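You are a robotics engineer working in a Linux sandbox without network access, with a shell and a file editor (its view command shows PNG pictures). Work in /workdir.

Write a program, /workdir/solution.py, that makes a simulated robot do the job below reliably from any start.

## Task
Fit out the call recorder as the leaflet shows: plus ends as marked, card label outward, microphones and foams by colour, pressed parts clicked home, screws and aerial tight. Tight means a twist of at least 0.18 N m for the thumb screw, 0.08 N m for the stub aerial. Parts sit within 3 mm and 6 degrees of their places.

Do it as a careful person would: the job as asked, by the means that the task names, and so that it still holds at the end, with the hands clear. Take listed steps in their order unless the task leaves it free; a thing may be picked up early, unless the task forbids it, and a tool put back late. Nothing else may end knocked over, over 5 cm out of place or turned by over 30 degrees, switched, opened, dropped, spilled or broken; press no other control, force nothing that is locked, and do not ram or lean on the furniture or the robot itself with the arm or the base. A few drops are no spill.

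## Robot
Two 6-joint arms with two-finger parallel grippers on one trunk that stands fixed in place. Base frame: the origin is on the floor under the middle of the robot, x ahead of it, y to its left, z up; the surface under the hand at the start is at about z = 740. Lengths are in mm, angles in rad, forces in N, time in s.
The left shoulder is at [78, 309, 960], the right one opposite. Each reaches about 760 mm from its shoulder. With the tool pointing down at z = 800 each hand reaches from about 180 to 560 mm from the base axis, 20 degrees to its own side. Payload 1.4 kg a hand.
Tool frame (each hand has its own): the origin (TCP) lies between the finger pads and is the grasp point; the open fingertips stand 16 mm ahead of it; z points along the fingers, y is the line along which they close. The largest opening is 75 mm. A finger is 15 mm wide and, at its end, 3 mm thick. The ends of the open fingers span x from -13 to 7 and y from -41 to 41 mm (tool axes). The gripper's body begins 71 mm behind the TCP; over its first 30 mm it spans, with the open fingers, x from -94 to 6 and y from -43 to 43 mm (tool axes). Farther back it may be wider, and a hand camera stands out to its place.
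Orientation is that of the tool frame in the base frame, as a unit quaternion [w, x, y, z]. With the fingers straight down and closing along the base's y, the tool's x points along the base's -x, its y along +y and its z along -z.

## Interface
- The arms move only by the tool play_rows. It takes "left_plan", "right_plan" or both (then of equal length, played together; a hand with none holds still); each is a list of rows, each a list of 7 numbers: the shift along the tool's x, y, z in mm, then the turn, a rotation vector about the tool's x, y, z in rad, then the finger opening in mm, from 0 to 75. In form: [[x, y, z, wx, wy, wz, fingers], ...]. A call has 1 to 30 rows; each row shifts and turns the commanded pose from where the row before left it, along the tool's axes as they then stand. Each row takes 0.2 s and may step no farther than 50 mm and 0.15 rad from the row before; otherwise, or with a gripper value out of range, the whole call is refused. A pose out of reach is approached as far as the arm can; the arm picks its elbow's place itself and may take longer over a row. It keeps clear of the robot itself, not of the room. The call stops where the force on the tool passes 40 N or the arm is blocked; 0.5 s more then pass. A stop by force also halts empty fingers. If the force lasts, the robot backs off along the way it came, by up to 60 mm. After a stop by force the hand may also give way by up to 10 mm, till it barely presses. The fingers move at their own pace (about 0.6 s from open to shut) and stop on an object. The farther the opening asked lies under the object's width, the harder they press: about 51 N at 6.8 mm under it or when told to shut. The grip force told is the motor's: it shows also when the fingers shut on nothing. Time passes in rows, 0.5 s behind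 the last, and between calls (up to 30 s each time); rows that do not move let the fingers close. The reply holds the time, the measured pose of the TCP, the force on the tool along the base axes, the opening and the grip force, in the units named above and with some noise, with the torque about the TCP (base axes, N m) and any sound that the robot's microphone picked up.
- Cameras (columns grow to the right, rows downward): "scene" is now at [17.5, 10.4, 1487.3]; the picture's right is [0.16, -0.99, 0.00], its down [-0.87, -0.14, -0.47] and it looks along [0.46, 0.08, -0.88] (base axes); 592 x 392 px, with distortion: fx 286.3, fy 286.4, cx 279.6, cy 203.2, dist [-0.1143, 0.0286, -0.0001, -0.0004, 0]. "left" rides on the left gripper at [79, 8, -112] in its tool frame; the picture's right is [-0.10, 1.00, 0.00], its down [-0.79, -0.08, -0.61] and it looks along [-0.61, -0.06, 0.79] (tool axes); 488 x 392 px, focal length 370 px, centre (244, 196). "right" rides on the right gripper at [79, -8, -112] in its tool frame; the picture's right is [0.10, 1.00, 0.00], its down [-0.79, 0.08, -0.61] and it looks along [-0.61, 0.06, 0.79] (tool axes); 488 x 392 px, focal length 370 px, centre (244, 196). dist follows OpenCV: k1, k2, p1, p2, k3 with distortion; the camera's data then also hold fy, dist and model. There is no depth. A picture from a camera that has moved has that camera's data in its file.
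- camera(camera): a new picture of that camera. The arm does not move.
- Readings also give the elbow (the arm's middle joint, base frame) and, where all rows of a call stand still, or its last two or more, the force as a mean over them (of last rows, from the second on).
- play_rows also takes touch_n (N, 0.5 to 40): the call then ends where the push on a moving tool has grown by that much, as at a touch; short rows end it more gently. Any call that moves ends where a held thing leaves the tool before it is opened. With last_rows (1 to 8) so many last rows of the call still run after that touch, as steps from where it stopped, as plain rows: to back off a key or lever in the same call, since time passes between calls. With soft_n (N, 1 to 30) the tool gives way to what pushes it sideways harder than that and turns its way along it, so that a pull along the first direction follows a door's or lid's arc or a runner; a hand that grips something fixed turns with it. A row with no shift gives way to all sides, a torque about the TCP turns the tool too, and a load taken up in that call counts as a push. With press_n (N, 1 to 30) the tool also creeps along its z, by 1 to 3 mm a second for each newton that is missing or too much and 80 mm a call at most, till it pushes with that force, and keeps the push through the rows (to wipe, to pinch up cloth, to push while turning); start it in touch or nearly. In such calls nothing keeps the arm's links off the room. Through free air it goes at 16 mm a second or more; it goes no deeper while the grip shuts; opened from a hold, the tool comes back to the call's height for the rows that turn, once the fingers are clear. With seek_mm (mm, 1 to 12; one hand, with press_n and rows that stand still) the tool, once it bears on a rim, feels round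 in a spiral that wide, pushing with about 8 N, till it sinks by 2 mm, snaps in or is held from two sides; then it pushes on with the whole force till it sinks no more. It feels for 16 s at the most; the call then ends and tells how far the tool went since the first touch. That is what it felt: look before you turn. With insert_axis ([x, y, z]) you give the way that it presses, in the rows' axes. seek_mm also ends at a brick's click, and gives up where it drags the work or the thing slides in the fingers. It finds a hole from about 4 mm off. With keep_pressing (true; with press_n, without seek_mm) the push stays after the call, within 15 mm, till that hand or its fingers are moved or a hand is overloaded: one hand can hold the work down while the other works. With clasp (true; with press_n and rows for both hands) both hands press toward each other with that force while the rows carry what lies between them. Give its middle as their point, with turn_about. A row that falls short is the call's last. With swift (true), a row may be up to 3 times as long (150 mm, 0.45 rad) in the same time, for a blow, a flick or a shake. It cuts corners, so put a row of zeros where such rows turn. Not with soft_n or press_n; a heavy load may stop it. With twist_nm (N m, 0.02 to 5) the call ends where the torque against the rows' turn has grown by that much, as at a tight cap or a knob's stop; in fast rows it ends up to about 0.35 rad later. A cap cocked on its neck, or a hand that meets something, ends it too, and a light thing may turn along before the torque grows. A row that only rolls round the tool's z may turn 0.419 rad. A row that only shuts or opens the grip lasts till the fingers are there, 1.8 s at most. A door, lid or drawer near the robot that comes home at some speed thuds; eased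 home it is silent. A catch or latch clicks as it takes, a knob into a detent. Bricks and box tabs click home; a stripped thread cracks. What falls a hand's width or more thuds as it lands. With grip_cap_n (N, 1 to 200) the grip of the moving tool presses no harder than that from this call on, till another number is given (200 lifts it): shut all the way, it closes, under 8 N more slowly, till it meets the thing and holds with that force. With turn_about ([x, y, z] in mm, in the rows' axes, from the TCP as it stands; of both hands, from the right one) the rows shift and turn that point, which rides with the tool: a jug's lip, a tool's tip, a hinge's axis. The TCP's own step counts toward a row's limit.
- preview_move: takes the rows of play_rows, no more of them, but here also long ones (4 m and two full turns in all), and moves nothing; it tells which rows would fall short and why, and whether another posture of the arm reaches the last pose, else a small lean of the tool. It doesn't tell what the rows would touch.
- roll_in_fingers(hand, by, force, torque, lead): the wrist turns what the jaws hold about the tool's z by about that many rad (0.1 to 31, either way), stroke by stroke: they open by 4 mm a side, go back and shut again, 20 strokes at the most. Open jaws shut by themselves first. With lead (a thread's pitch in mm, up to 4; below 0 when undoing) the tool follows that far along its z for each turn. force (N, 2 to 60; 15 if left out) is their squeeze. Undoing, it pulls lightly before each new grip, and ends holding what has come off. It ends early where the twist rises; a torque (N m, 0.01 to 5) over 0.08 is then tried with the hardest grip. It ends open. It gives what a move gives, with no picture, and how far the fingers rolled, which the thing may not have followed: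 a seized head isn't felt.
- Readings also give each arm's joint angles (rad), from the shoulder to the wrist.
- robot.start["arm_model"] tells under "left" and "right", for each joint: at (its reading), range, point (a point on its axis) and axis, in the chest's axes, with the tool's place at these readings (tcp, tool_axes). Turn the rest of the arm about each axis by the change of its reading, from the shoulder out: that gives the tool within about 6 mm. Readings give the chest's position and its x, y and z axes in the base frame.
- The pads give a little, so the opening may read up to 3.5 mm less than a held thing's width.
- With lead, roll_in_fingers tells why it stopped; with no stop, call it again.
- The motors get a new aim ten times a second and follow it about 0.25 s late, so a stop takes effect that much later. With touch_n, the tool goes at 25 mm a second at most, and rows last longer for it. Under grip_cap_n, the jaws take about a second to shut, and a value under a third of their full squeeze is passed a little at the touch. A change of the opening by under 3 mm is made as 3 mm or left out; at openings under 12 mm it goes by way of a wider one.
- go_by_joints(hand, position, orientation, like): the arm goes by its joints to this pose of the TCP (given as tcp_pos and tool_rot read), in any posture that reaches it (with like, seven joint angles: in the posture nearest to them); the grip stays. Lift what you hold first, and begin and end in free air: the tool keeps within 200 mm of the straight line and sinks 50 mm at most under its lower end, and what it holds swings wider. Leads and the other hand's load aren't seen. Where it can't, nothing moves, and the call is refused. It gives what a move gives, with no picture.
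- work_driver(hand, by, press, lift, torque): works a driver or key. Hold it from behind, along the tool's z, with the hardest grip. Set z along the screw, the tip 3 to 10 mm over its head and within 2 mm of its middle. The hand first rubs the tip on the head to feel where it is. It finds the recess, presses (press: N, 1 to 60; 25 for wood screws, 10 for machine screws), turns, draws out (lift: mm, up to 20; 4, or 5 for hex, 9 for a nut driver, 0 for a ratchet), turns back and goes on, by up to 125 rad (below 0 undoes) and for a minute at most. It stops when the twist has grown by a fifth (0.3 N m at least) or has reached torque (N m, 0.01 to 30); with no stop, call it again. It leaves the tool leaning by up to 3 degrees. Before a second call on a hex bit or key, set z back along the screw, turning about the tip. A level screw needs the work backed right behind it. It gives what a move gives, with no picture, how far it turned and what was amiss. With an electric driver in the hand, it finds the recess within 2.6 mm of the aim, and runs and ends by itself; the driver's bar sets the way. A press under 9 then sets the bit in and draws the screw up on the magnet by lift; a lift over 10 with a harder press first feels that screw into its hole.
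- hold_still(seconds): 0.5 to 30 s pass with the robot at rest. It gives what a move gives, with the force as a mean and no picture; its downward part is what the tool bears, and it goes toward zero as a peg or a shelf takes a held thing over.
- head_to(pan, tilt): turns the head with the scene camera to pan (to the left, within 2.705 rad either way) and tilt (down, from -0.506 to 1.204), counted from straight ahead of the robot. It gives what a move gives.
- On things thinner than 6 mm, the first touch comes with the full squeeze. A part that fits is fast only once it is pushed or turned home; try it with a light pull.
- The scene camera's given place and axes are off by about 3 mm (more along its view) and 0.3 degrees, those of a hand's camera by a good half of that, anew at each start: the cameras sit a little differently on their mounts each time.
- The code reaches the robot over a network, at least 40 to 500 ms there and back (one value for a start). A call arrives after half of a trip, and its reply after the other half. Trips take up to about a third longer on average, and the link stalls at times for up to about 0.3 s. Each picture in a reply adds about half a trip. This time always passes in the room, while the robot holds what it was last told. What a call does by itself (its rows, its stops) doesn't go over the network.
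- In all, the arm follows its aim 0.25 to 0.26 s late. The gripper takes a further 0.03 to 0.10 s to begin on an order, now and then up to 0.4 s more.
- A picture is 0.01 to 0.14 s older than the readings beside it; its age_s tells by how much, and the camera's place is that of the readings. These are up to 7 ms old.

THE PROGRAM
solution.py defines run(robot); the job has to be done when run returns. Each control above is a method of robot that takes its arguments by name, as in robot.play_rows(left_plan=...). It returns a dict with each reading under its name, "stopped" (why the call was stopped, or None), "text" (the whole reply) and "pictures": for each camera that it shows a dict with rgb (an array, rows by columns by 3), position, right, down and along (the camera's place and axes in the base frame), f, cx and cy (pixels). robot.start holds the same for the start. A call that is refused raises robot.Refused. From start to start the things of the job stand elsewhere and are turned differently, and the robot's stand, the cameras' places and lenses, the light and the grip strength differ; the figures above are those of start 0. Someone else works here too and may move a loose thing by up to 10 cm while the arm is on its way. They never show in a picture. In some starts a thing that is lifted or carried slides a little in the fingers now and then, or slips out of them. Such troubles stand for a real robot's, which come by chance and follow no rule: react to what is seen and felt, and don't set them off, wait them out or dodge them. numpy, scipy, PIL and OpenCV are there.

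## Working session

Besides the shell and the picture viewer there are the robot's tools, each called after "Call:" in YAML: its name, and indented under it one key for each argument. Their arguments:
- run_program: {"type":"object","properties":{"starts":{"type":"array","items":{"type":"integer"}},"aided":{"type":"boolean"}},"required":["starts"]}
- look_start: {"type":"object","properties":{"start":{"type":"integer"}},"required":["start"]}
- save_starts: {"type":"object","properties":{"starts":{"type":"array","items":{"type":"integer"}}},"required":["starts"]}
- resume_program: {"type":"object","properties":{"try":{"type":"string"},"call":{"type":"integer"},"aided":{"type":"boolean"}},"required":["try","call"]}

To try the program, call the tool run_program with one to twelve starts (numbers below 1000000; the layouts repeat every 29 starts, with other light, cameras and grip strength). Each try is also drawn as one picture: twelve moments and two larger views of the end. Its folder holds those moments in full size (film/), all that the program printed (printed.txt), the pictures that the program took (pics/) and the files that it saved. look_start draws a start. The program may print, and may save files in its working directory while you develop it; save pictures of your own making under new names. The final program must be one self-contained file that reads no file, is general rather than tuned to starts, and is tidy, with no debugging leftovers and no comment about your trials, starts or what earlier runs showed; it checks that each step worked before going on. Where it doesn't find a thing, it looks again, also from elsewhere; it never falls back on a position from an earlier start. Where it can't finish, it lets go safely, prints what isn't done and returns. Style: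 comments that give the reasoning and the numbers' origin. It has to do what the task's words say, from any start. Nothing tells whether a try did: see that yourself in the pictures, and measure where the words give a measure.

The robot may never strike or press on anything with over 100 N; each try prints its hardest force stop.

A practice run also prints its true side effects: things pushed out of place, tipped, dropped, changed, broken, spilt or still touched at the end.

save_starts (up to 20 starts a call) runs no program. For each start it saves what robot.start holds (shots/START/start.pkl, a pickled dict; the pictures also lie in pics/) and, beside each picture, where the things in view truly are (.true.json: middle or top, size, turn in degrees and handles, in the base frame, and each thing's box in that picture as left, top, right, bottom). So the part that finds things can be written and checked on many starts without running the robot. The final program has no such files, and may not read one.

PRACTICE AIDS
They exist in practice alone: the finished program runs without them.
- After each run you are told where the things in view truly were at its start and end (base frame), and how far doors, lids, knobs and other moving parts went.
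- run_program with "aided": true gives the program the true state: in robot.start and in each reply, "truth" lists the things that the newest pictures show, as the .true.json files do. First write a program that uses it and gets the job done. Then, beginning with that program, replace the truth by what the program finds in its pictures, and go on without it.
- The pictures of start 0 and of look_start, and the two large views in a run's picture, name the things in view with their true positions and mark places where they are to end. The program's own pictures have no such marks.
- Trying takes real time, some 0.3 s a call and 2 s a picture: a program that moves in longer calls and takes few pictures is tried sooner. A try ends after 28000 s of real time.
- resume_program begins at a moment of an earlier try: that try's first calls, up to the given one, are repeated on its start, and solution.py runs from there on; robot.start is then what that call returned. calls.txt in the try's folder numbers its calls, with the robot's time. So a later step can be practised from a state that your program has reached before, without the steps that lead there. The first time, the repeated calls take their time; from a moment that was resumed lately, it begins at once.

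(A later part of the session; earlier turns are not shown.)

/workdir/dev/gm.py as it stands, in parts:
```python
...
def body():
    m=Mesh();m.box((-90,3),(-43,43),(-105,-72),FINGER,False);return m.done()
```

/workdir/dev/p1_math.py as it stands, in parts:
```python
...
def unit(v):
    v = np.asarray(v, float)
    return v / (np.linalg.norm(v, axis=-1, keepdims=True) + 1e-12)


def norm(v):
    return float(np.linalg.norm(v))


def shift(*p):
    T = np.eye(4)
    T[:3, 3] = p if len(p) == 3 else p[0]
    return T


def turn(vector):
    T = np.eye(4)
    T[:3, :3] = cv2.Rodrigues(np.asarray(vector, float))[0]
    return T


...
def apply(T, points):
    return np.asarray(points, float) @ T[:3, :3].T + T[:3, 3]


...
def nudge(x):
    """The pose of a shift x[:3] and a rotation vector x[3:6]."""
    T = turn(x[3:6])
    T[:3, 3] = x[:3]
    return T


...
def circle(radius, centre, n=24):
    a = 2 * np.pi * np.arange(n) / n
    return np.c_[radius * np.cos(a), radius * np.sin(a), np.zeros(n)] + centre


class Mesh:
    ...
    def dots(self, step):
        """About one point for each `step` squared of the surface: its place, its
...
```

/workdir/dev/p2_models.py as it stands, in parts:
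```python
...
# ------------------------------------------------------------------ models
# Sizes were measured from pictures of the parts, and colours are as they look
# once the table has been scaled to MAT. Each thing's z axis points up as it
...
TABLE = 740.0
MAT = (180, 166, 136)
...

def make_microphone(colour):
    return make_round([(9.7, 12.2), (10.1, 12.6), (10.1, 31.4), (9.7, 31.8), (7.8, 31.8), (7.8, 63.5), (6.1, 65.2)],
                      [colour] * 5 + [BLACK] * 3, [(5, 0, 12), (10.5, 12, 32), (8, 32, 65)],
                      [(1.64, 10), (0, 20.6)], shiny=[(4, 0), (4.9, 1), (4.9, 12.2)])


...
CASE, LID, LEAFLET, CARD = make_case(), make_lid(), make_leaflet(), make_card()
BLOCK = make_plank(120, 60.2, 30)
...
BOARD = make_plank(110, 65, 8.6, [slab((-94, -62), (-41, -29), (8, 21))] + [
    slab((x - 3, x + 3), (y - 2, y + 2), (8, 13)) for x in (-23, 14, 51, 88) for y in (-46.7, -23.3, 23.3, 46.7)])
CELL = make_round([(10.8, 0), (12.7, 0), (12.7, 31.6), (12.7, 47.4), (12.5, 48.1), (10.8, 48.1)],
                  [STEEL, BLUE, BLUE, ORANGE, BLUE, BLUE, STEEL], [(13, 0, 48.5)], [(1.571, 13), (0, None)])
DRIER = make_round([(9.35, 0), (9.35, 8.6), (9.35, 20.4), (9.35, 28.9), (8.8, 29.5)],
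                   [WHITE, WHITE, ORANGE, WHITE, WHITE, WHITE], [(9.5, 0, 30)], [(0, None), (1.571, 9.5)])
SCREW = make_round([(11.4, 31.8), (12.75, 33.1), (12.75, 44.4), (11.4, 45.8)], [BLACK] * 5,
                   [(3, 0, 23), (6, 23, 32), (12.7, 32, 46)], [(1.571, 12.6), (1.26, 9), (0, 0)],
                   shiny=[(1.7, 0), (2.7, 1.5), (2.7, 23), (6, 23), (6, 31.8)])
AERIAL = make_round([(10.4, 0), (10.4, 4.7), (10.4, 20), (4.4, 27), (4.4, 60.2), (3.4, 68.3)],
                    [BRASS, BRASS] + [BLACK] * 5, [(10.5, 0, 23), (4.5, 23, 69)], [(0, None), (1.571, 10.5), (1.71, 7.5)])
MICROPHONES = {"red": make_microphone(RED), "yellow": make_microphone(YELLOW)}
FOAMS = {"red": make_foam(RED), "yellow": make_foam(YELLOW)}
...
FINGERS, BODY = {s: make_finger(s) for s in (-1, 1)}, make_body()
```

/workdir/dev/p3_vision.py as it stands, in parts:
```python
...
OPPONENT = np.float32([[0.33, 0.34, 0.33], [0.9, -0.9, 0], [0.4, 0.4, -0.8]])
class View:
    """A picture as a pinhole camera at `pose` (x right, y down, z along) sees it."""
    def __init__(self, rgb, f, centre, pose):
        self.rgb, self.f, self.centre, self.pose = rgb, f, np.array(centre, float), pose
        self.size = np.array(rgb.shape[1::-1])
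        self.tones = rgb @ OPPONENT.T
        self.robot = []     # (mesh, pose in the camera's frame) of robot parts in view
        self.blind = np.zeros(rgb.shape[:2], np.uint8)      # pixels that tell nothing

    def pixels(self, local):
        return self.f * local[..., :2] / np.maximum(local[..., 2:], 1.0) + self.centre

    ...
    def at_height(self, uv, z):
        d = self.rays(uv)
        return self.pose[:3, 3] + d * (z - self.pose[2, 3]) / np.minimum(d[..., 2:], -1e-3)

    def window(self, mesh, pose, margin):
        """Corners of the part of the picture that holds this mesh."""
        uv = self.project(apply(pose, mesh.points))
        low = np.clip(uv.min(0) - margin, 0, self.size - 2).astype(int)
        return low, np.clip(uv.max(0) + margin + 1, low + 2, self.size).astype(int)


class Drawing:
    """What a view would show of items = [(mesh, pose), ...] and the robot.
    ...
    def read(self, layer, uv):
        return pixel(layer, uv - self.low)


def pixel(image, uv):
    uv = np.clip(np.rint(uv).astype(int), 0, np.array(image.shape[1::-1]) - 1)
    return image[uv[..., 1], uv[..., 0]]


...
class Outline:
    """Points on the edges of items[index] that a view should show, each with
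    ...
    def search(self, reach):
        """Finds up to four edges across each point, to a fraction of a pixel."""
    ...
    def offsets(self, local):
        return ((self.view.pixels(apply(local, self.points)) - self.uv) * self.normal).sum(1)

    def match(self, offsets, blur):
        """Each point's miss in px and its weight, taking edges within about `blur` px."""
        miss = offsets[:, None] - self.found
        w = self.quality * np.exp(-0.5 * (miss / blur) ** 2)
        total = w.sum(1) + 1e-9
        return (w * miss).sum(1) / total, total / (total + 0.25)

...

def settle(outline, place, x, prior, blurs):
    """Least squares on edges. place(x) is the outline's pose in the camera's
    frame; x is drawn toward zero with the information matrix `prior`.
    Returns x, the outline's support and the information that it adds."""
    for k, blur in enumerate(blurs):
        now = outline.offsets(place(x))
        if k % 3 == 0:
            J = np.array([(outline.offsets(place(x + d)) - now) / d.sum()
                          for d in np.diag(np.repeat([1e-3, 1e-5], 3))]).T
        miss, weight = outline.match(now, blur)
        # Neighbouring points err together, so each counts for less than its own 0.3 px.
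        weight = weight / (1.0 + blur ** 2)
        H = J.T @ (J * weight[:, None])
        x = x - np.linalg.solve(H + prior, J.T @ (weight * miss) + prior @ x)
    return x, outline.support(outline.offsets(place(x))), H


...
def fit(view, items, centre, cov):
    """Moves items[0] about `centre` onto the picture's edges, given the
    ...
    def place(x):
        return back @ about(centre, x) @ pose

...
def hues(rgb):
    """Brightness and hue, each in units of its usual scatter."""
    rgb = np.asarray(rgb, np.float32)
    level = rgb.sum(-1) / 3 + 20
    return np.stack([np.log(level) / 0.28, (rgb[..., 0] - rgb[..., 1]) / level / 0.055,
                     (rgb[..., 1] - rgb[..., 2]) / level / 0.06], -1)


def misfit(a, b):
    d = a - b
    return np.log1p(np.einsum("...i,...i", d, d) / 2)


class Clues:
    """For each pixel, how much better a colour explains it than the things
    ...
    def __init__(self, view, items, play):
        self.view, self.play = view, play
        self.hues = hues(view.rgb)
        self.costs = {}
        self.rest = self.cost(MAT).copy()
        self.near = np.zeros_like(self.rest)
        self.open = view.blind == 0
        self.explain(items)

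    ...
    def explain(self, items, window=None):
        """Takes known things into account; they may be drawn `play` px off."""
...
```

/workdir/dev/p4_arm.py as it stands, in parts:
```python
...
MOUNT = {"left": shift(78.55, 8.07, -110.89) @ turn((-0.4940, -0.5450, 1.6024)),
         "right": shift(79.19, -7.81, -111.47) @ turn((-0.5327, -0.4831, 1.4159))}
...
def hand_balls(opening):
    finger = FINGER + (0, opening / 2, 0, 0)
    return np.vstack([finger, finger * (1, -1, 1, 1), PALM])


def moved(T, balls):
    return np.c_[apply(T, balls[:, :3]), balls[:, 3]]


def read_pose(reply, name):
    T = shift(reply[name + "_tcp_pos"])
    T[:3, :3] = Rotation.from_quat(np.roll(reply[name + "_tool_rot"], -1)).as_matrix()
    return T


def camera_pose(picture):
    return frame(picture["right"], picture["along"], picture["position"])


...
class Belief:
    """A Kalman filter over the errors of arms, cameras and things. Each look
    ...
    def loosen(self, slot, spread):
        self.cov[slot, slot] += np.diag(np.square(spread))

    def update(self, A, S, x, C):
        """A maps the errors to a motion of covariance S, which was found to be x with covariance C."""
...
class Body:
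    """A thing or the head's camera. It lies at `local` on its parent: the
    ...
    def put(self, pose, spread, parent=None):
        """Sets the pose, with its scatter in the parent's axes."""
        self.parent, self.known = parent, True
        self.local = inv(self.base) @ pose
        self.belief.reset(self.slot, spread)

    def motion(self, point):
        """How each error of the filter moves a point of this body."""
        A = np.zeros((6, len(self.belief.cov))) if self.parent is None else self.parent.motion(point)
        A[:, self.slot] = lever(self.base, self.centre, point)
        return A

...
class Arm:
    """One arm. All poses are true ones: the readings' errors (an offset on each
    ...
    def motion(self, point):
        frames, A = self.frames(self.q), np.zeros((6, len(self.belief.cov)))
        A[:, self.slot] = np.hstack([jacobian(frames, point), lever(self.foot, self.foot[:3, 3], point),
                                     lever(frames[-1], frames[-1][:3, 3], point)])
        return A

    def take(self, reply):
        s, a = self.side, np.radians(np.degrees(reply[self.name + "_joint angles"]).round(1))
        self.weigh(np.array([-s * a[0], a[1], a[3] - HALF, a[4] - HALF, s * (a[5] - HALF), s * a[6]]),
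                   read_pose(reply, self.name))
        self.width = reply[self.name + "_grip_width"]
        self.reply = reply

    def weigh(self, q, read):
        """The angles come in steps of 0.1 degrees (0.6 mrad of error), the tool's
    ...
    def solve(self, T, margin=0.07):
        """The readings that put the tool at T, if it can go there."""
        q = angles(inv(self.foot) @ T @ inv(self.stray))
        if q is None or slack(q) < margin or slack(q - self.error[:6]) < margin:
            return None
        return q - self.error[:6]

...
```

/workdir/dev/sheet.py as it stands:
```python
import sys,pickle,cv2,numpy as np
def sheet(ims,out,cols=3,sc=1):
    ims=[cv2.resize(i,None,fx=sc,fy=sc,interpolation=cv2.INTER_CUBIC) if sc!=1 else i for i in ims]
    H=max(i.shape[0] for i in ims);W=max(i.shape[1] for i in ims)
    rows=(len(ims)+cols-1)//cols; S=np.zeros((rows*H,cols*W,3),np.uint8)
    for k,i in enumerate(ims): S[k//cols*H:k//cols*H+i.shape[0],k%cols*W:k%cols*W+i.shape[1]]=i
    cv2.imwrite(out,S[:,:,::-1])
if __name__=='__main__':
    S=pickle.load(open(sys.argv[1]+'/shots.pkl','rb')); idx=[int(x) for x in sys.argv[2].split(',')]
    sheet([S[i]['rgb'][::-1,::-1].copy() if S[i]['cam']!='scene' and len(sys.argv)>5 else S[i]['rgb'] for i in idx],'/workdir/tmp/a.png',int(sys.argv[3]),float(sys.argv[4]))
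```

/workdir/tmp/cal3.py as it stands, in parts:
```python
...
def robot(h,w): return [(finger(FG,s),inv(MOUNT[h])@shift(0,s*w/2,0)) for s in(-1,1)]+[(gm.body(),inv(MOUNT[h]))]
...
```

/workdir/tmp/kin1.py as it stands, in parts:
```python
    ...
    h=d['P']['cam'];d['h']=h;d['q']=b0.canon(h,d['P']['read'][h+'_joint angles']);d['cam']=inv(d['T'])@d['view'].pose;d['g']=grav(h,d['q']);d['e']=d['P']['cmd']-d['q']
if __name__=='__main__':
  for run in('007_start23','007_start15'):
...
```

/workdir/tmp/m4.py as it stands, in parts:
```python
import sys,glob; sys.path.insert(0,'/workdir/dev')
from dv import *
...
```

```bash
cd /workdir && cat > dev/p5_world.py <<'E'
from p4_arm import *

# ------------------------------------------------------------------- world
HEAD_TILT = 1.03        # with it the head's camera sees the table from edge to edge
RESTING = np.array([1, 1, 0.02, 0.001, 0.001, 0.012])       # scatter of a thing on a level top, for each mm sideways


class World:
    """What the robot believes of the room, and how it looks at it."""

    def __init__(self, robot):
        self.robot, self.belief = robot, Belief()
        self.arms = [Arm(robot, self.belief, name) for name in ("left", "right")]
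        self.head = Body(self.belief, "head")
        self.told_head = camera_pose(robot.start["pictures"]["scene"])
        self.head.put(self.told_head, np.repeat([3.5, 0.005], 3))
        self.table = None       # its outline
        self.gains = {}
        self.things = []
        # They are looked for in this order: large and plain things first.
        self.leaflet = self.add("leaflet", LEAFLET)
        self.case, self.lid = self.add("case", CASE), self.add("lid", LID)
        self.block, self.board = self.add("block", BLOCK), self.add("board", BOARD)
        self.foams = {c: self.add(c + " foam", kind) for c, kind in FOAMS.items()}
        self.microphones = {c: self.add(c + " microphone", kind) for c, kind in MICROPHONES.items()}
        self.cells = [self.add(f"cell {k + 1}", CELL) for k in range(4)]
        self.aerial = self.add("aerial", AERIAL)
        self.screws = [self.add(f"screw {k + 1}", SCREW) for k in range(2)]
        self.card, self.drier = self.add("card", CARD), self.add("drier", DRIER)
        for arm in self.arms:
            picture = robot.start["pictures"][arm.name]
            arm.told_mount = inv(read_pose(robot.start, arm.name)) @ camera_pose(picture)
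            self.measure_mount(arm, picture)

    def add(self, name, kind):
        self.things.append(Body(self.belief, name, kind))
        return self.things[-1]

    def known(self, but=()):
        return [b for b in self.things if b.known and b not in but]

    def items(self, but=()):
        return [(b.kind.mesh, b.pose) for b in self.known(but)]

    def other(self, arm):
        return self.arms[arm is self.arms[0]]

    def ground(self, points, but=()):
        """The height of the top that lies under each point."""
        points = np.atleast_2d(points)
        z = np.full(len(points), TABLE)
        for b in self.known(but):
            for pose, half, _ in b.kind.solids if b.kind.big and b is not self.leaflet else ():
                if half[0] > 100 and half[1] > 15:
                    T = b.pose @ pose
                    over = (np.abs(apply(inv(T), points)[:, :2]) < half[:2]).all(1)
                    z[over] = np.maximum(z[over], T[2, 3] + half[2])
        return z

    # ---------------------------------------------------------- pictures
    def measure_mount(self, arm, picture):
        """Finds the camera's place on the hand from the fingers' outlines. It
        differs from the mean by about 1 mm, 2 mm along the view, and 2 mrad."""
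        rgb = picture["rgb"].astype(np.float32)
        rgb *= np.float32(MAT) / np.percentile(rgb.reshape(-1, 3), 70, axis=0).astype(np.float32)
        view = View(rgb, picture["f"], (picture["cx"] - 0.5, picture["cy"] - 0.5), MOUNT[arm.name])
        items = [(FINGERS[s], shift(0, s * arm.width / 2, 0)) for s in (-1, 1)] + [(BODY, np.eye(4))]
        prior, x = np.diag(np.array([1, 1, 2.2, 0.0025, 0.0025, 0.0025]) ** -2.0), np.zeros(6)
        for reach, blur in ((12, 6), (8, 3), (6, 2), (4, 1.4), (3, 1), (3, 0.8)):
            view.pose, H, g = MOUNT[arm.name] @ nudge(x), prior.copy(), prior @ x
            for k in (0, 1):
                outline, local = Outline(view, items, k, most=300), inv(view.pose) @ items[k][1]
                outline.search(reach)
                now = outline.offsets(local)
                miss, weight = outline.match(now, blur)
                weight *= (np.linalg.norm(outline.step, axis=1) > 50) / (1 + blur ** 2)
                J = np.array([(outline.offsets(inv(nudge(d)) @ local) - now) / d.sum() for d in STEPS]).T
                H, g = H + J.T @ (J * weight[:, None]), g + J.T @ (weight * miss)
            x -= np.linalg.solve(H, g)
        arm.mount = MOUNT[arm.name] @ nudge(x)

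    def look(self, carrier):
        """A new picture from an arm or the head, taken at rest."""
        name = "scene" if carrier is self.head else carrier.name
        for _ in range(3):
            picture = self.robot.camera(camera=name)["pictures"][name]
            if carrier is self.head:
                break
            told = read_pose(carrier.reply, name) @ carrier.told_mount
            if norm(gap(told, camera_pose(picture))[:3]) < 0.6:
                break
            carrier.take(self.robot.hold_still(seconds=0.6))
        return self.view(carrier, picture)

    def view(self, carrier, picture):
        rgb, f = picture["rgb"].astype(np.float32), picture["f"]
        centre = np.array([picture["cx"], picture["cy"]]) - 0.5
        blind = np.zeros(rgb.shape[:2], np.uint8)
        if picture.get("dist") is not None:
            K = np.array([[f, 0, centre[0]], [0, picture["fy"], centre[1]], [0, 0, 1]])
            centre = centre + 30        # room for the corners, which the lens draws in
            maps = cv2.initUndistortRectifyMap(K, np.array(picture["dist"], float), None, np.array(
                [[f, 0, centre[0]], [0, f, centre[1]], [0, 0, 1]]), (rgb.shape[1] + 60, rgb.shape[0] + 60), cv2.CV_32FC1)
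            rgb = np.maximum(cv2.remap(rgb, *maps, cv2.INTER_CUBIC, borderMode=cv2.BORDER_REPLICATE), 0)
            blind = cv2.remap(blind, *maps, cv2.INTER_NEAREST, borderValue=1)
        if carrier is self.head:
            told = camera_pose(picture)
            self.head.local, self.told_head = self.head.local @ inv(self.told_head) @ told, told
        view = View(rgb, f, centre, None)
        view.carrier, view.blind = carrier, blind
        self.aim_view(view)
        for arm in self.arms:
            if arm is carrier:
                view.robot = [(FINGERS[s], inv(arm.mount) @ shift(0, s * arm.width / 2, 0)) for s in (-1, 1)]
                view.robot.append((BODY, inv(arm.mount)))
            else:
                balls = moved(inv(view.pose), arm.balls(arm.q, hand_balls(arm.width)))
                for ball in balls[balls[:, 2] > 40]:
                    u, v = np.clip(view.pixels(ball[:3]), -9999, 9999).astype(int)
                    cv2.circle(blind, (int(u), int(v)), int((1.25 * ball[3] + 8) * f / ball[2]) + 1, 1, -1)
        self.balance(view)
        return view

    def aim_view(self, view):
        view.pose = self.head.pose if view.carrier is self.head else view.carrier.pose @ view.carrier.mount

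    def balance(self, view):
        """Scales the colours so that the bare table looks like MAT, and marks where the table is."""
        h, w = view.blind.shape
        spots = view.at_height(np.stack(np.meshgrid(np.arange(w), np.arange(h)), -1), TABLE)[..., :2]
        if self.table is None:
            bare = (np.abs(spots - (500, 0)) < (230, 520)).all(-1)      # within the arms' reach there is table
        else:
            sides = np.roll(self.table, -1, 0) - self.table
            bare = view.table = np.all([np.cross(np.r_[s, 0], Z)[:2] @ (spots - p).transpose(0, 2, 1) < 0
                                        for p, s in zip(self.table, sides)], 0)
        bare = bare & (view.blind == 0) & (Drawing(view, self.items()).owner == -1)
        if bare.sum() > 8000 or view.carrier not in self.gains:
            values = view.rgb[bare if bare.sum() > 500 else view.blind == 0]
            level = values.sum(1)
            low, high = np.percentile(level, (40, 85))          # shadows and strays are left out
            self.gains[view.carrier] = np.float32(MAT) / np.median(values[(level >= low) & (level <= high)], 0)
        view.develop(self.gains[view.carrier])
        if self.table is None:
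            like = (misfit(hues(cv2.blur(view.rgb, (3, 3))), hues(MAT)) < 0.3) & (view.blind == 0)
            like &= (np.abs(spots - (550, 0)) < (420, 720)).all(-1)
            like = cv2.morphologyEx(like.astype(np.uint8), cv2.MORPH_OPEN, np.ones((7, 7), np.uint8))
            _, labels, stats, _ = cv2.connectedComponentsWithStats(like)
            corners = cv2.boxPoints(cv2.minAreaRect(spots[labels == 1 + stats[1:, 4].argmax()].astype(np.float32)))
            self.table = cv2.convexHull(corners)[:, 0].astype(float)
            self.balance(view)

    # ----------------------------------------------------------- measuring
    def doubt(self, view, body):
        """How the filter's errors move a body against a camera, and the covariance
        of that motion with what one look may be off by: some tenths of a pixel
        in an outline mislead most along the line of sight."""
        centre = body.centre
        A = body.motion(centre) - view.carrier.motion(centre)
        ray = centre - view.pose[:3, 3]
        pixel_size = norm(ray) / view.f
        noise = np.diag(np.repeat([0.3 * pixel_size, (0.35 if body.kind.big else 0.7) * pixel_size / body.kind.size], 3) ** 2)
        noise[:3, :3] += np.outer(ray, ray) * ((0.6 if body.kind.big else 0.7) * pixel_size / body.kind.size) ** 2
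        return A, A @ self.belief.cov @ A.T + noise

    def sight(self, view, body, moved_by=0.0, enough=0.4):
        """Measures a body in a view; it may have slid by `moved_by` mm. Returns
        the share of its outline that was found, or 0 if that wasn't enough."""
        self.aim_view(view)
        items = [(body.kind.mesh, body.pose)] + self.items([body])
        kept, best = self.belief.cov, None
        for slid in (0.0, moved_by) if moved_by else (0.0,):
            self.belief.cov = kept.copy()
            self.belief.loosen(body.slot, self.freedom(body) * slid)
            A, S = self.doubt(view, body)
            found = fit(view, items, body.centre, S)
            if found and found[1] >= enough:
                x, support, H = found
                strain = x @ np.linalg.solve(S, x)
                # The nearer explanation stands unless it is strained or fits clearly worse.
                score = support - 0.004 * strain - 0.06 * (slid > 0)
                if best is None or score > best[0]:
                    best = score, support, self.belief.cov, (A, S, x, np.linalg.inv(np.linalg.inv(S) + H))
                if support > 0.72 and strain < 15:
                    break
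        self.belief.cov = kept if best is None else best[2]
        if best is not None:
            self.belief.update(*best[3])
            self.aim_view(view)
        return 0.0 if best is None else best[1]

    def freedom(self, body):
        """How a body may shift and turn, in its parent's axes, for each mm that it slides."""
        if isinstance(body.parent, Arm):
            return np.array([1, 0.05, 1, 0.003, 0.04, 0.01])        # flat pads hold it in their plane
        if body.kind.big:
            return RESTING * (1, 1, 1, 0.1, 0.1, 0.6)
        return np.array([1, 1, 0.15, 0.01, 0.01, 0.035])

    # ----------------------------------------------------------- searching
    def candidates(self, clues, body, near=None, reach=np.inf):
        """The likeliest ways for a body to rest in a view: [(score, mean, pose), ...]."""
        view, kind = clues.view, body.kind
        maps = clues.maps(kind)
        radius = kind.size * view.f / max(view.pose[2, 3] - TABLE, 60) * 0.85
        heat = cv2.GaussianBlur(np.maximum(maps[0].max(0), 0), (0, 0), 0.3 * radius)
        v, u = np.nonzero((heat >= cv2.dilate(heat, np.ones((5, 5), np.uint8))) & (heat > 0.04))
        seeds = np.c_[u, v][np.argsort(-heat[v, u])]
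        if near is not None:
            seeds = seeds[np.linalg.norm(view.at_height(seeds, near[2]) - near, axis=1) < reach + kind.size]
        seeds = seeds[:5 if kind.big else 24]
        grid = np.stack(np.meshgrid(*[np.linspace(-0.5, 0.5, 5) * radius] * 2), -1).reshape(-1, 2)
        uv, seed = (seeds[:, None] + grid).reshape(-1, 2), np.repeat(np.arange(len(seeds)), len(grid))
        levels = [TABLE] if kind.big else np.unique(np.r_[TABLE, self.ground(view.at_height(uv, TABLE + 25), [body]).round(1)])
        found = {}
        for r, (tilt, height) in enumerate(kind.rests if len(uv) else ()):
            centres = np.vstack([view.at_height(uv, z + height) for z in levels])
            z = centres[:, 2] - height
            fits = kind.big | (np.abs(self.ground(centres, [body]) - z) < 0.2)
            if height < kind.length / 2 - 1 and not tilt:
                fits &= z > TABLE + 25          # sunk into a hole, which only the block and the case have
            centres, owner = centres[fits], np.tile(seed, len(levels))[fits]
            if body is self.leaflet:
                yaws = [0.0]                    # it faces the robot
            else:
                yaws = np.arange(0, 2 * np.pi / max(kind.turns, 1), np.pi / 8) if tilt or kind.turns else [0.0]
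            for yaw in yaws if len(centres) else ():
                total = clues.weigh(kind, maps, turn(yaw * Z) @ turn(tilt * Y), centres, 2)[0]
                for s in np.unique(owner):
                    k = np.where(owner == s, total, -np.inf).argmax()
                    key = (s, r, len(yaws) > 1 and int(yaw / np.pi * 2 + 0.01))
                    if key not in found or total[k] > found[key][0]:
                        found[key] = total[k], centres[k], yaw, tilt
        out = []
        for _, centre, yaw, tilt in sorted(found.values(), key=lambda f: -f[0])[:8]:
            for step in (1, 0.6, 0.35, 0.2, 0.1):
                centres = centre + np.c_[grid / radius * kind.size * 0.5 * step, np.zeros(len(grid))]
                tries = [(clues.weigh(kind, maps, turn(a * Z) @ turn(tilt * Y), centres), a)
                         for a in (yaw + step * np.array([0, -0.25, 0.25]) if tilt or kind.turns else [yaw])]
                (total, mean, _), yaw = max(tries, key=lambda t: t[0][0].max())
                centre = centres[total.argmax()]
            out.append((total.max(), mean[total.argmax()], shift(centre) @ turn(yaw * Z) @ turn(tilt * Y) @ shift(-kind.middle)))
        return sorted(out, key=lambda c: -c[0])
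E
python - <<'E'
s=open('/workdir/dev/p3_vision.py').read()
s=s.replace('''        self.tones = rgb @ OPPONENT.T
        self.robot = []     # (mesh, pose in the camera's frame) of robot parts in view
        self.blind = np.zeros(rgb.shape[:2], np.uint8)      # pixels that tell nothing
''','''        self.raw, self.tones = rgb, rgb @ OPPONENT.T
        self.robot = []     # (mesh, pose in the camera's frame) of robot parts in view
        self.blind = np.zeros(rgb.shape[:2], np.uint8)      # pixels that tell nothing
        self.table = self.blind == 0                        # pixels with the table behind them

    def develop(self, gain):
        self.rgb = self.raw * gain
        self.tones = self.rgb @ OPPONENT.T
''')
s=s.replace('''            J = np.array([(outline.offsets(place(x + d)) - now) / d.sum()
                          for d in np.diag(np.repeat([1e-3, 1e-5], 3))]).T''','''            J = np.array([(outline.offsets(place(x + d)) - now) / d.sum() for d in STEPS]).T''')
s=s.replace('''def settle(outline''','''STEPS = np.diag(np.repeat([1e-3, 1e-5], 3))       # for derivatives by differences


def settle(outline''')
s=s.replace("        self.open = view.blind == 0\n","        self.open = (view.blind == 0) & view.table\n")
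open('/workdir/dev/p3_vision.py','w').write(s)
E
cat > dev/tw.py <<'E'
"""dev: offline tests of the world on saved pictures"""
import pickle,sys,time,glob
from p5_world import *
from sheet import sheet
np.set_printoptions(precision=2,suppress=True,linewidth=170)
NAMES={'case':'recorder case','lid':'recorder lid','block':'drilled block','board':'cell board','cell':'recorder cell','screw':'thumb screw','aerial':'stub aerial','card':'memory card','drier':'drier canister','red foam':'red foam windshield','yellow foam':'yellow foam windshield','red microphone':'red microphone','yellow microphone':'yellow microphone'}
def truth_of(b,truth):
    n=NAMES.get(b.name) or NAMES.get(b.name.split()[0])
    c=[t for t in truth if t['name']==n]
    return min(c,key=lambda t:norm(b.centre-t['centre'])) if c else None
class Fake:
    def __init__(s,start): s.start=start
def setq(w,P):
    for a in w.arms: a.q=a.motors=P['q'][a.name].copy();a.width=P['width'][a.name]
def draw(w,view,sc=2,bodies=None,gamma=.8):
    im=cv2.resize((255*np.clip(view.rgb/230,0,1)**gamma).astype(np.uint8),None,fx=sc,fy=sc,interpolation=cv2.INTER_CUBIC)
    w.aim_view(view)
    for b in bodies or w.known():
        o=Outline(view,[(b.kind.mesh,b.pose)]+w.items([b]),0)
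        if not o.count: continue
        o.search(3);ww=o.match(np.zeros(o.count),.8)[1]
        for uv,k in zip(o.uv,ww):
            u,v=np.rint((uv+.5)*sc-.5).astype(int); im[max(v,0):v+1+(sc>2),max(u,0):u+1+(sc>2)]=(0,255,255) if k>.5 else (255,0,255)
    return im
E
cat > tmp/t1.py <<'E'
import sys; sys.path.insert(0,'/workdir/dev')
from tw import *
ims=[]
for s in map(int,sys.argv[1:]):
    S=pickle.load(open(f'/workdir/runs/009_start{s}/shots.pkl','rb'))
    t=time.time();w=World(Fake(pickle.load(open(f'/workdir/shots/{s%29}/start.pkl','rb'))));P=S[0];setq(w,P)
    w.told_head=camera_pose(P);w.head.local=w.told_head.copy()
    v=w.view(w.head,P);print(s,'table',w.table.ravel().round(),time.time()-t)
    clues=Clues(v,[],1)
    for b in w.things:
        t=time.time();c=w.candidates(clues,b)
        if not c: print(b.name,'none');continue
        b.put(c[0][2],w.freedom(b)*5);tr=truth_of(b,P['truth']);e0=b.centre-tr['centre'] if tr else None
        sup=w.sight(v,b) if b.kind.big else 0
        clues.explain(w.items(),v.window(b.kind.mesh,b.pose,4))
        print(f'{b.name:18s} {c[0][0]:8.0f} {c[0][1]:.2f} tilt {np.degrees(np.arccos(b.pose[2,2])):4.0f}',tr and tr['tilt'],e0,b.centre-tr['centre'] if tr and sup else '',round(sup,2),round(time.time()-t,2))
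    im=draw(w,v,3);ims.append(im[200:-300])
sheet(ims,'/workdir/tmp/a.png',1)
E
python tmp/t1.py 29
```

```text
29 table [ 185.  651.  193. -652.  974. -648.  967.  655.] 0.2816777229309082
leaflet none
case                   9684 0.21 tilt    0 0 [-2.67  2.76 -0.  ] [-2.05  3.02  0.  ] 0.59 0.14
lid                       0 0.00 tilt    0 0 [ 312.94 -578.04    0.45]  0.0 0.06
block                 42928 1.53 tilt    0 None None  0.47 0.07
board                 42867 1.77 tilt    0 None None  0.0 0.06
red foam               3135 2.47 tilt   90 0 [ 0.67  1.   -4.  ]  0 0.05
yellow foam            1935 1.53 tilt   90 0 [ 2.59 -0.8  -4.  ]  0 0.05
red microphone          769 0.73 tilt   94 94 [-1.5   3.14 -0.  ]  0 0.05
yellow microphone       555 0.54 tilt   94 0 [-263.71  504.38  -40.  ]  0 0.05
cell 1                  226 0.17 tilt   90 0 [-2.72  2.88  0.  ]  0 0.09
cell 2                  203 0.16 tilt   90 0 [-4.7   0.73  0.  ]  0 0.07
cell 3                   87 0.07 tilt   90 0 [-3.09  2.46  0.  ]  0 0.06
cell 4                   20 0.02 tilt   90 0 [527.63 163.23   0.  ]  0 0.07
aerial                 1096 1.25 tilt   90 0 [196.72 730.12 -53.5 ]  0 0.07
screw 1                 476 0.66 tilt   72 90 [135.76 168.71  -4.  ]  0 0.07
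screw 2                 428 0.69 tilt   72 72 [ 69.19 338.98   0.  ]  0 0.08
card                    146 0.38 tilt    0 0 [-197.76  -81.72   -9.  ]  0 0.04
drier                   264 0.48 tilt   90 90 [-158.9   -54.76    0.5 ]  0 0.07
```

View /workdir/tmp/a.png

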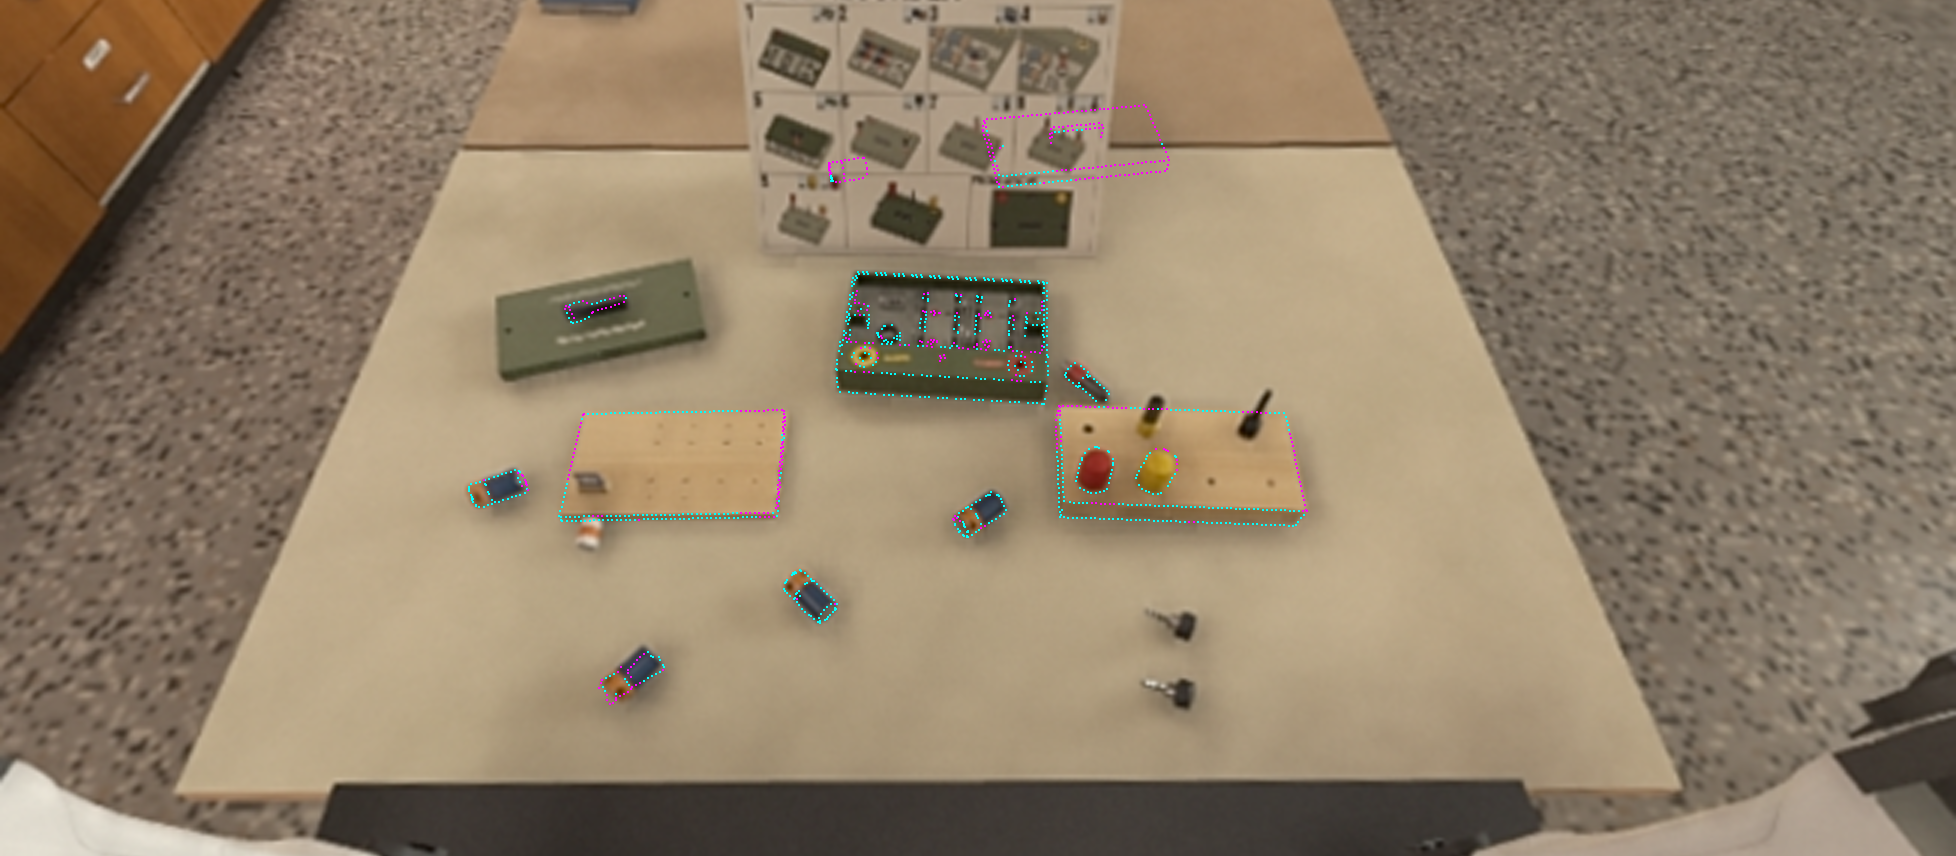

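```bash
cd /workdir && cat > tmp/t2.py <<'E'
import sys; sys.path.insert(0,'/workdir/dev')
from tw import *
import collections
out={}
def place_truth(w,truth,v):
    used=set()
    for b in w.things:
        n=NAMES.get(b.name) or NAMES.get(b.name.split()[0])
        c=[k for k,t in enumerate(truth) if t['name']==n and k not in used]
        if not c: continue
        used.add(c[0]);t=truth[c[0]];cen=np.array(t['centre'],float);b.tilt=t['tilt']
        if b in(w.block,w.board): b.put(shift(*cen[:2],TABLE)@turn(Z*np.radians(t['yaw'])),w.freedom(b)*.5)
        elif b.kind.big: b.put(shift(*cen[:2],TABLE)@turn(Z*np.radians(t['yaw'])),w.freedom(b)*.5)
        elif b.kind is CELL:
            T=turn(Z*np.radians(t['yaw']))@turn(Y*np.pi/2);b.put(shift(cen)@T@shift(-b.kind.middle),w.freedom(b)*1)
        elif t['tilt']<20: b.put(shift(cen)@turn(Z*np.radians(t['yaw']))@shift(-b.kind.middle),w.freedom(b)*1)
        else:
            cl=Clues(v,w.items(),1);m=cl.maps(b.kind);g=np.stack(np.meshgrid(*[np.arange(-4,5,2.)]*2,[0]),-1).reshape(-1,3)
            a=max(np.arange(0,6.28,.1),key=lambda a:cl.weigh(b.kind,m,turn(Z*a)@turn(Y*np.radians(t['tilt'])),cen+g)[0].max())
            b.put(shift(cen)@turn(Z*a)@turn(Y*np.radians(t['tilt']))@shift(-b.kind.middle),w.freedom(b)*2)
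        if b.kind.big: w.sight(v,b,enough=.2)
if __name__=='__main__':
  stats=collections.defaultdict(list);ims=[]
  for s in (29,32,34,36,38,41,43,46,49,52,54,56):
    S=pickle.load(open(f'/workdir/runs/009_start{s}/shots.pkl','rb'))
    w=World(Fake(pickle.load(open(f'/workdir/shots/{s%29}/start.pkl','rb'))));P=S[0];setq(w,P)
    w.told_head=camera_pose(P);w.head.local=w.told_head.copy()
    v=w.view(w.head,P);tr=list(P['truth'])
    for Q in S[1:]:
        for t in Q['truth']:
            if not any(u['name']==t['name'] and u['centre']==t['centre'] for u in tr): tr.append(t)
    place_truth(w,tr,v);print(s,[b.name for b in w.things if not b.known],w.gains[w.head],gap(camera_pose(P),w.head.pose)*[1,1,1,1e3,1e3,1e3])
    out[s]=(tr,{b.name:b.pose for b in w.known()},w.head.pose)
    ims.append(draw(w,v,1)[60:330,80:560])
    D=Drawing(v,w.items());back=inv(v.pose)
    for k,b in enumerate(w.known()):
        p,n,c=b.kind.mesh.dots(b.kind.size/25);L=apply(back@b.pose,p);uv=v.pixels(L);nz=unit(n)@b.pose[2,:3]
        ok=(pixel(D.owner,uv)==k)&(np.abs(1/np.maximum(pixel(D.near,uv),1e-9)-L[:,2])<4)&((unit(n)@(back@b.pose)[:3,:3].T*unit(L)).sum(1)<-.35)
        rgb=pixel(v.rgb,uv)
        for col in np.unique(c,axis=0):
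            for up in(0,1):
                m=ok&(c==col).all(1)&((nz>.7)==up)
                if m.sum()>8: stats[(b.name.rstrip(' 1234'),tuple(col.astype(int).tolist()),up)].append(np.median(rgb[m],0))
  pickle.dump(out,open('/workdir/tmp/truth9.pkl','wb'))
  for k,x in stats.items():
    x=np.array(x);h=hues(x);print(k,len(x),np.median(x,0).round(),'hue off',(np.median(h,0)-hues(np.array(k[1])*.92)).round(1),'sd',h.std(0).round(1))
  sheet(ims,'/workdir/tmp/a.png',4)
E
python tmp/t2.py
```

```text
29 ['leaflet'] [0.99 0.98 0.98] [0.65 0.19 1.28 1.62 2.06 3.34]
32 ['leaflet'] [0.98 0.98 0.98] [ 0.35  2.    0.37 -3.35  1.67 -3.02]
34 ['leaflet'] [0.99 0.99 0.98] [-0.4  -3.    1.85  4.28 -1.05 -2.46]
36 ['leaflet'] [0.99 0.99 0.99] [ 1.71 -1.12 -2.7   2.35  2.07  1.45]
38 ['leaflet'] [0.96 0.96 0.95] [ 2.83  0.17 -0.87 -0.5   0.38 -2.3 ]
41 ['leaflet'] [0.99 0.98 0.98] [ 0.63 -0.91 -2.38  2.16 -1.64  1.2 ]
43 ['leaflet'] [0.98 0.98 0.97] [-0.51  1.35  0.8  -3.08  1.69  0.15]
46 ['leaflet'] [1.   0.99 0.98] [ 2.18  2.1  -4.47  0.39  1.76  0.71]
49 ['leaflet'] [0.98 0.96 0.96] [ 0.31  0.95  2.28 -2.81  2.57  0.78]
52 ['leaflet'] [0.98 0.98 0.97] [ 0.97 -1.49  0.02  1.64  1.54  1.52]
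54 ['leaflet'] [1.01 0.99 0.98] [-1.32 -1.63  1.8   0.72  0.21 -1.67]
56 ['leaflet'] [0.98 0.97 0.96] [ 1.7   3.47  0.33 -5.01  2.87  5.75]
('case', (12, 13, 10), 1) 12 [69. 40. 13.] hue off [2.6 8.3 5.6] sd [0.5 2.9 2.1]
('case', (45, 43, 41), 0) 12 [48. 42. 31.] hue off [0.1 1.1 2.4] sd [0.6 0.5 0.5]
('case', (45, 43, 41), 1) 12 [51. 47. 37.] hue off [0.3 0.9 1.8] sd [0.5 0.6 0.4]
('case', (72, 84, 48), 0) 12 [37. 35. 19.] hue off [-1.8  3.4 -1.6] sd [0.4 0.5 0.5]
('case', (72, 84, 48), 1) 12 [72. 67. 43.] hue off [-0.1  3.4 -1.6] sd [0.2 0.4 0.2]
('case', (140, 132, 120), 0) 5 [70. 61. 49.] hue off [-2.   0.9  0.8] sd [0.3 0.6 0.5]
('case', (140, 132, 120), 1) 12 [94. 85. 72.] hue off [-1.1  0.6  0.9] sd [0.4 0.4 0.3]
('case', (150, 142, 130), 0) 12 [69. 63. 51.] hue off [-2.2  0.5  1.1] sd [0.4 0.6 0.5]
('case', (150, 142, 130), 1) 11 [82. 78. 67.] hue off [-1.6  0.5  0.7] sd [0.5 0.6 0.4]
('case', (165, 45, 35), 1) 12 [110.  53.  40.] hue off [-0.3 -9.4  0.9] sd [0.2 0.9 0.3]
('case', (190, 150, 30), 1) 12 [157. 129.  55.] hue off [-0.  -1.1 -4.8] sd [0.3 0.5 0.4]
('lid', (45, 43, 41), 0) 9 [20. 20. 12.] hue off [-1.7  0.2  2.5] sd [0.3 0.5 0.9]
('lid', (45, 43, 41), 1) 12 [54. 50. 42.] hue off [0.5 0.7 1.4] sd [0.4 0.4 0.3]
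('lid', (72, 84, 48), 0) 12 [46. 44. 24.] hue off [-1.3  3.4 -1.4] sd [0.3 0.4 0.4]
('lid', (72, 84, 48), 1) 12 [78. 76. 51.] hue off [ 0.3  2.9 -1.9] sd [0.3 0.3 0.4]
('block', (200, 160, 105), 0) 12 [99. 74. 45.] hue off [-2.   0.7 -0.1] sd [0.3 0.3 0.3]
('block', (200, 160, 105), 1) 12 [159. 124.  82.] hue off [-0.5  0.3 -0.3] sd [0.3 0.5 0.3]
('board', (200, 160, 105), 0) 11 [107.  84.  51.] hue off [-1.7  0.5 -0.1] sd [0.4 0.5 0.3]
('board', (200, 160, 105), 1) 12 [168. 131.  88.] hue off [-0.3  0.3 -0.3] sd [0.2 0.4 0.3]
('red foam', (165, 45, 35), 0) 12 [85. 19. 11.] hue off [-1.7 -0.6  0.6] sd [0.2 0.5 0.3]
('red foam', (165, 45, 35), 1) 12 [116.  32.  23.] hue off [-0.8 -1.1  0.2] sd [0.3 0.5 0.3]
('yellow foam', (190, 150, 30), 0) 12 [108.  75.  11.] hue off [-1.6  1.8 -1. ] sd [0.3 0.4 0.5]
('yellow foam', (190, 150, 30), 1) 12 [154. 115.  27.] hue off [-0.4  0.9 -1.4] sd [0.3 0.6 0.2]
('red microphone', (45, 43, 41), 0) 12 [54. 44. 34.] hue off [0.3 2.9 2.3] sd [1.  0.9 0.7]
('red microphone', (45, 43, 41), 1) 12 [58. 48. 37.] hue off [0.5 2.5 1.7] sd [0.5 0.8 0.8]
('red microphone', (150, 142, 130), 0) 10 [115.  96.  76.] hue off [-0.9  2.2  1.6] sd [0.6 0.7 0.4]
('red microphone', (150, 142, 130), 1) 12 [123. 102.  84.] hue off [-0.7  2.3  1.1] sd [0.6 0.8 0.6]
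('red microphone', (165, 45, 35), 0) 12 [88. 39. 29.] hue off [-1.  -8.5  0.6] sd [0.5 1.9 0.2]
('red microphone', (165, 45, 35), 1) 12 [120.  49.  38.] hue off [-0.2 -6.   0.1] sd [0.3 1.1 0.3]
('yellow microphone', (45, 43, 41), 0) 12 [50. 42. 27.] hue off [0.  3.  3.4] sd [0.7 1.6 1.4]
('yellow microphone', (45, 43, 41), 1) 12 [56. 46. 33.] hue off [0.3 1.8 3. ] sd [0.9 1.  1.1]
('yellow microphone', (190, 150, 30), 0) 12 [120.  86.  31.] hue off [-1.1  0.7 -4.7] sd [0.6 1.1 1. ]
('yellow microphone', (190, 150, 30), 1) 12 [158. 122.  43.] hue off [-0.1  0.2 -4.2] sd [0.7 0.6 1. ]
('cell', (47, 62, 95), 0) 48 [46. 46. 47.] hue off [-0.7  3.5  6.1] sd [0.5 1.6 1.2]
('cell', (47, 62, 95), 1) 48 [49. 50. 56.] hue off [-0.5  2.8  4.7] sd [0.3 0.7 0.8]
('cell', (150, 142, 130), 0) 25 [87. 73. 56.] hue off [-1.8  1.6  1.6] sd [0.4 1.  0.8]
('cell', (195, 105, 40), 0) 48 [103.  70.  41.] hue off [-1.  -5.1 -2.8] sd [0.4 0.9 0.9]
('cell', (195, 105, 40), 1) 48 [133.  86.  47.] hue off [-0.5 -4.2 -2.1] sd [0.3 0.7 0.6]
('aerial', (45, 43, 41), 0) 12 [31. 21. 10.] hue off [-1.4  3.9  3.6] sd [0.4 0.9 0.5]
('aerial', (45, 43, 41), 1) 12 [72. 56. 37.] hue off [0.8 2.9 3.8] sd [0.9 0.9 0.8]
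('aerial', (150, 110, 35), 0) 12 [100.  75.  45.] hue off [-0.6 -0.9 -5.2] sd [0.5 0.8 0.7]
('screw', (45, 43, 41), 0) 24 [38. 31. 24.] hue off [-0.6  1.9  2.3] sd [0.4 1.  1. ]
('screw', (45, 43, 41), 1) 24 [43. 38. 32.] hue off [-0.1  1.1  1.2] sd [0.2 0.6 0.6]
('screw', (150, 142, 130), 0) 20 [85. 73. 58.] hue off [-1.7  1.4  1.5] sd [0.4 0.5 0.5]
('screw', (150, 142, 130), 1) 18 [104.  92.  78.] hue off [-1.   1.1  1.5] sd [0.6 0.5 0.5]
('card', (47, 62, 95), 0) 12 [99. 80. 60.] hue off [0.7 6.9 9.1] sd [0.3 0.4 0.4]
('card', (47, 62, 95), 1) 12 [109.  90.  72.] hue off [1.1 6.4 8.8] sd [0.5 0.5 0.7]
('card', (200, 187, 172), 0) 10 [99. 85. 74.] hue off [-2.1  1.5  0.9] sd [0.5 0.3 0.5]
('drier', (195, 105, 40), 0) 11 [101.  69.  44.] hue off [-1.1 -4.3 -3.7] sd [0.5 1.2 0.7]
('drier', (195, 105, 40), 1) 2 [150.  96.  63.] hue off [-0.  -4.1 -3.6] sd [0.2 0.1 0.2]
('drier', (200, 187, 172), 0) 12 [133. 110.  89.] hue off [-1.4  2.4  1.6] sd [0.5 0.9 0.7]
('drier', (200, 187, 172), 1) 12 [184. 165. 149.] hue off [-0.1  0.6  0.7] sd [0.3 0.6 0.4]
('yellow microphone', (150, 142, 130), 1) 6 [135. 115.  75.] hue off [-0.6  1.6  3.9] sd [0.3 0.7 1.5]
('yellow microphone', (150, 142, 130), 0) 4 [137. 118.  92.] hue off [-0.4  1.9  2.6] sd [1.1 0.7 1.2]
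```

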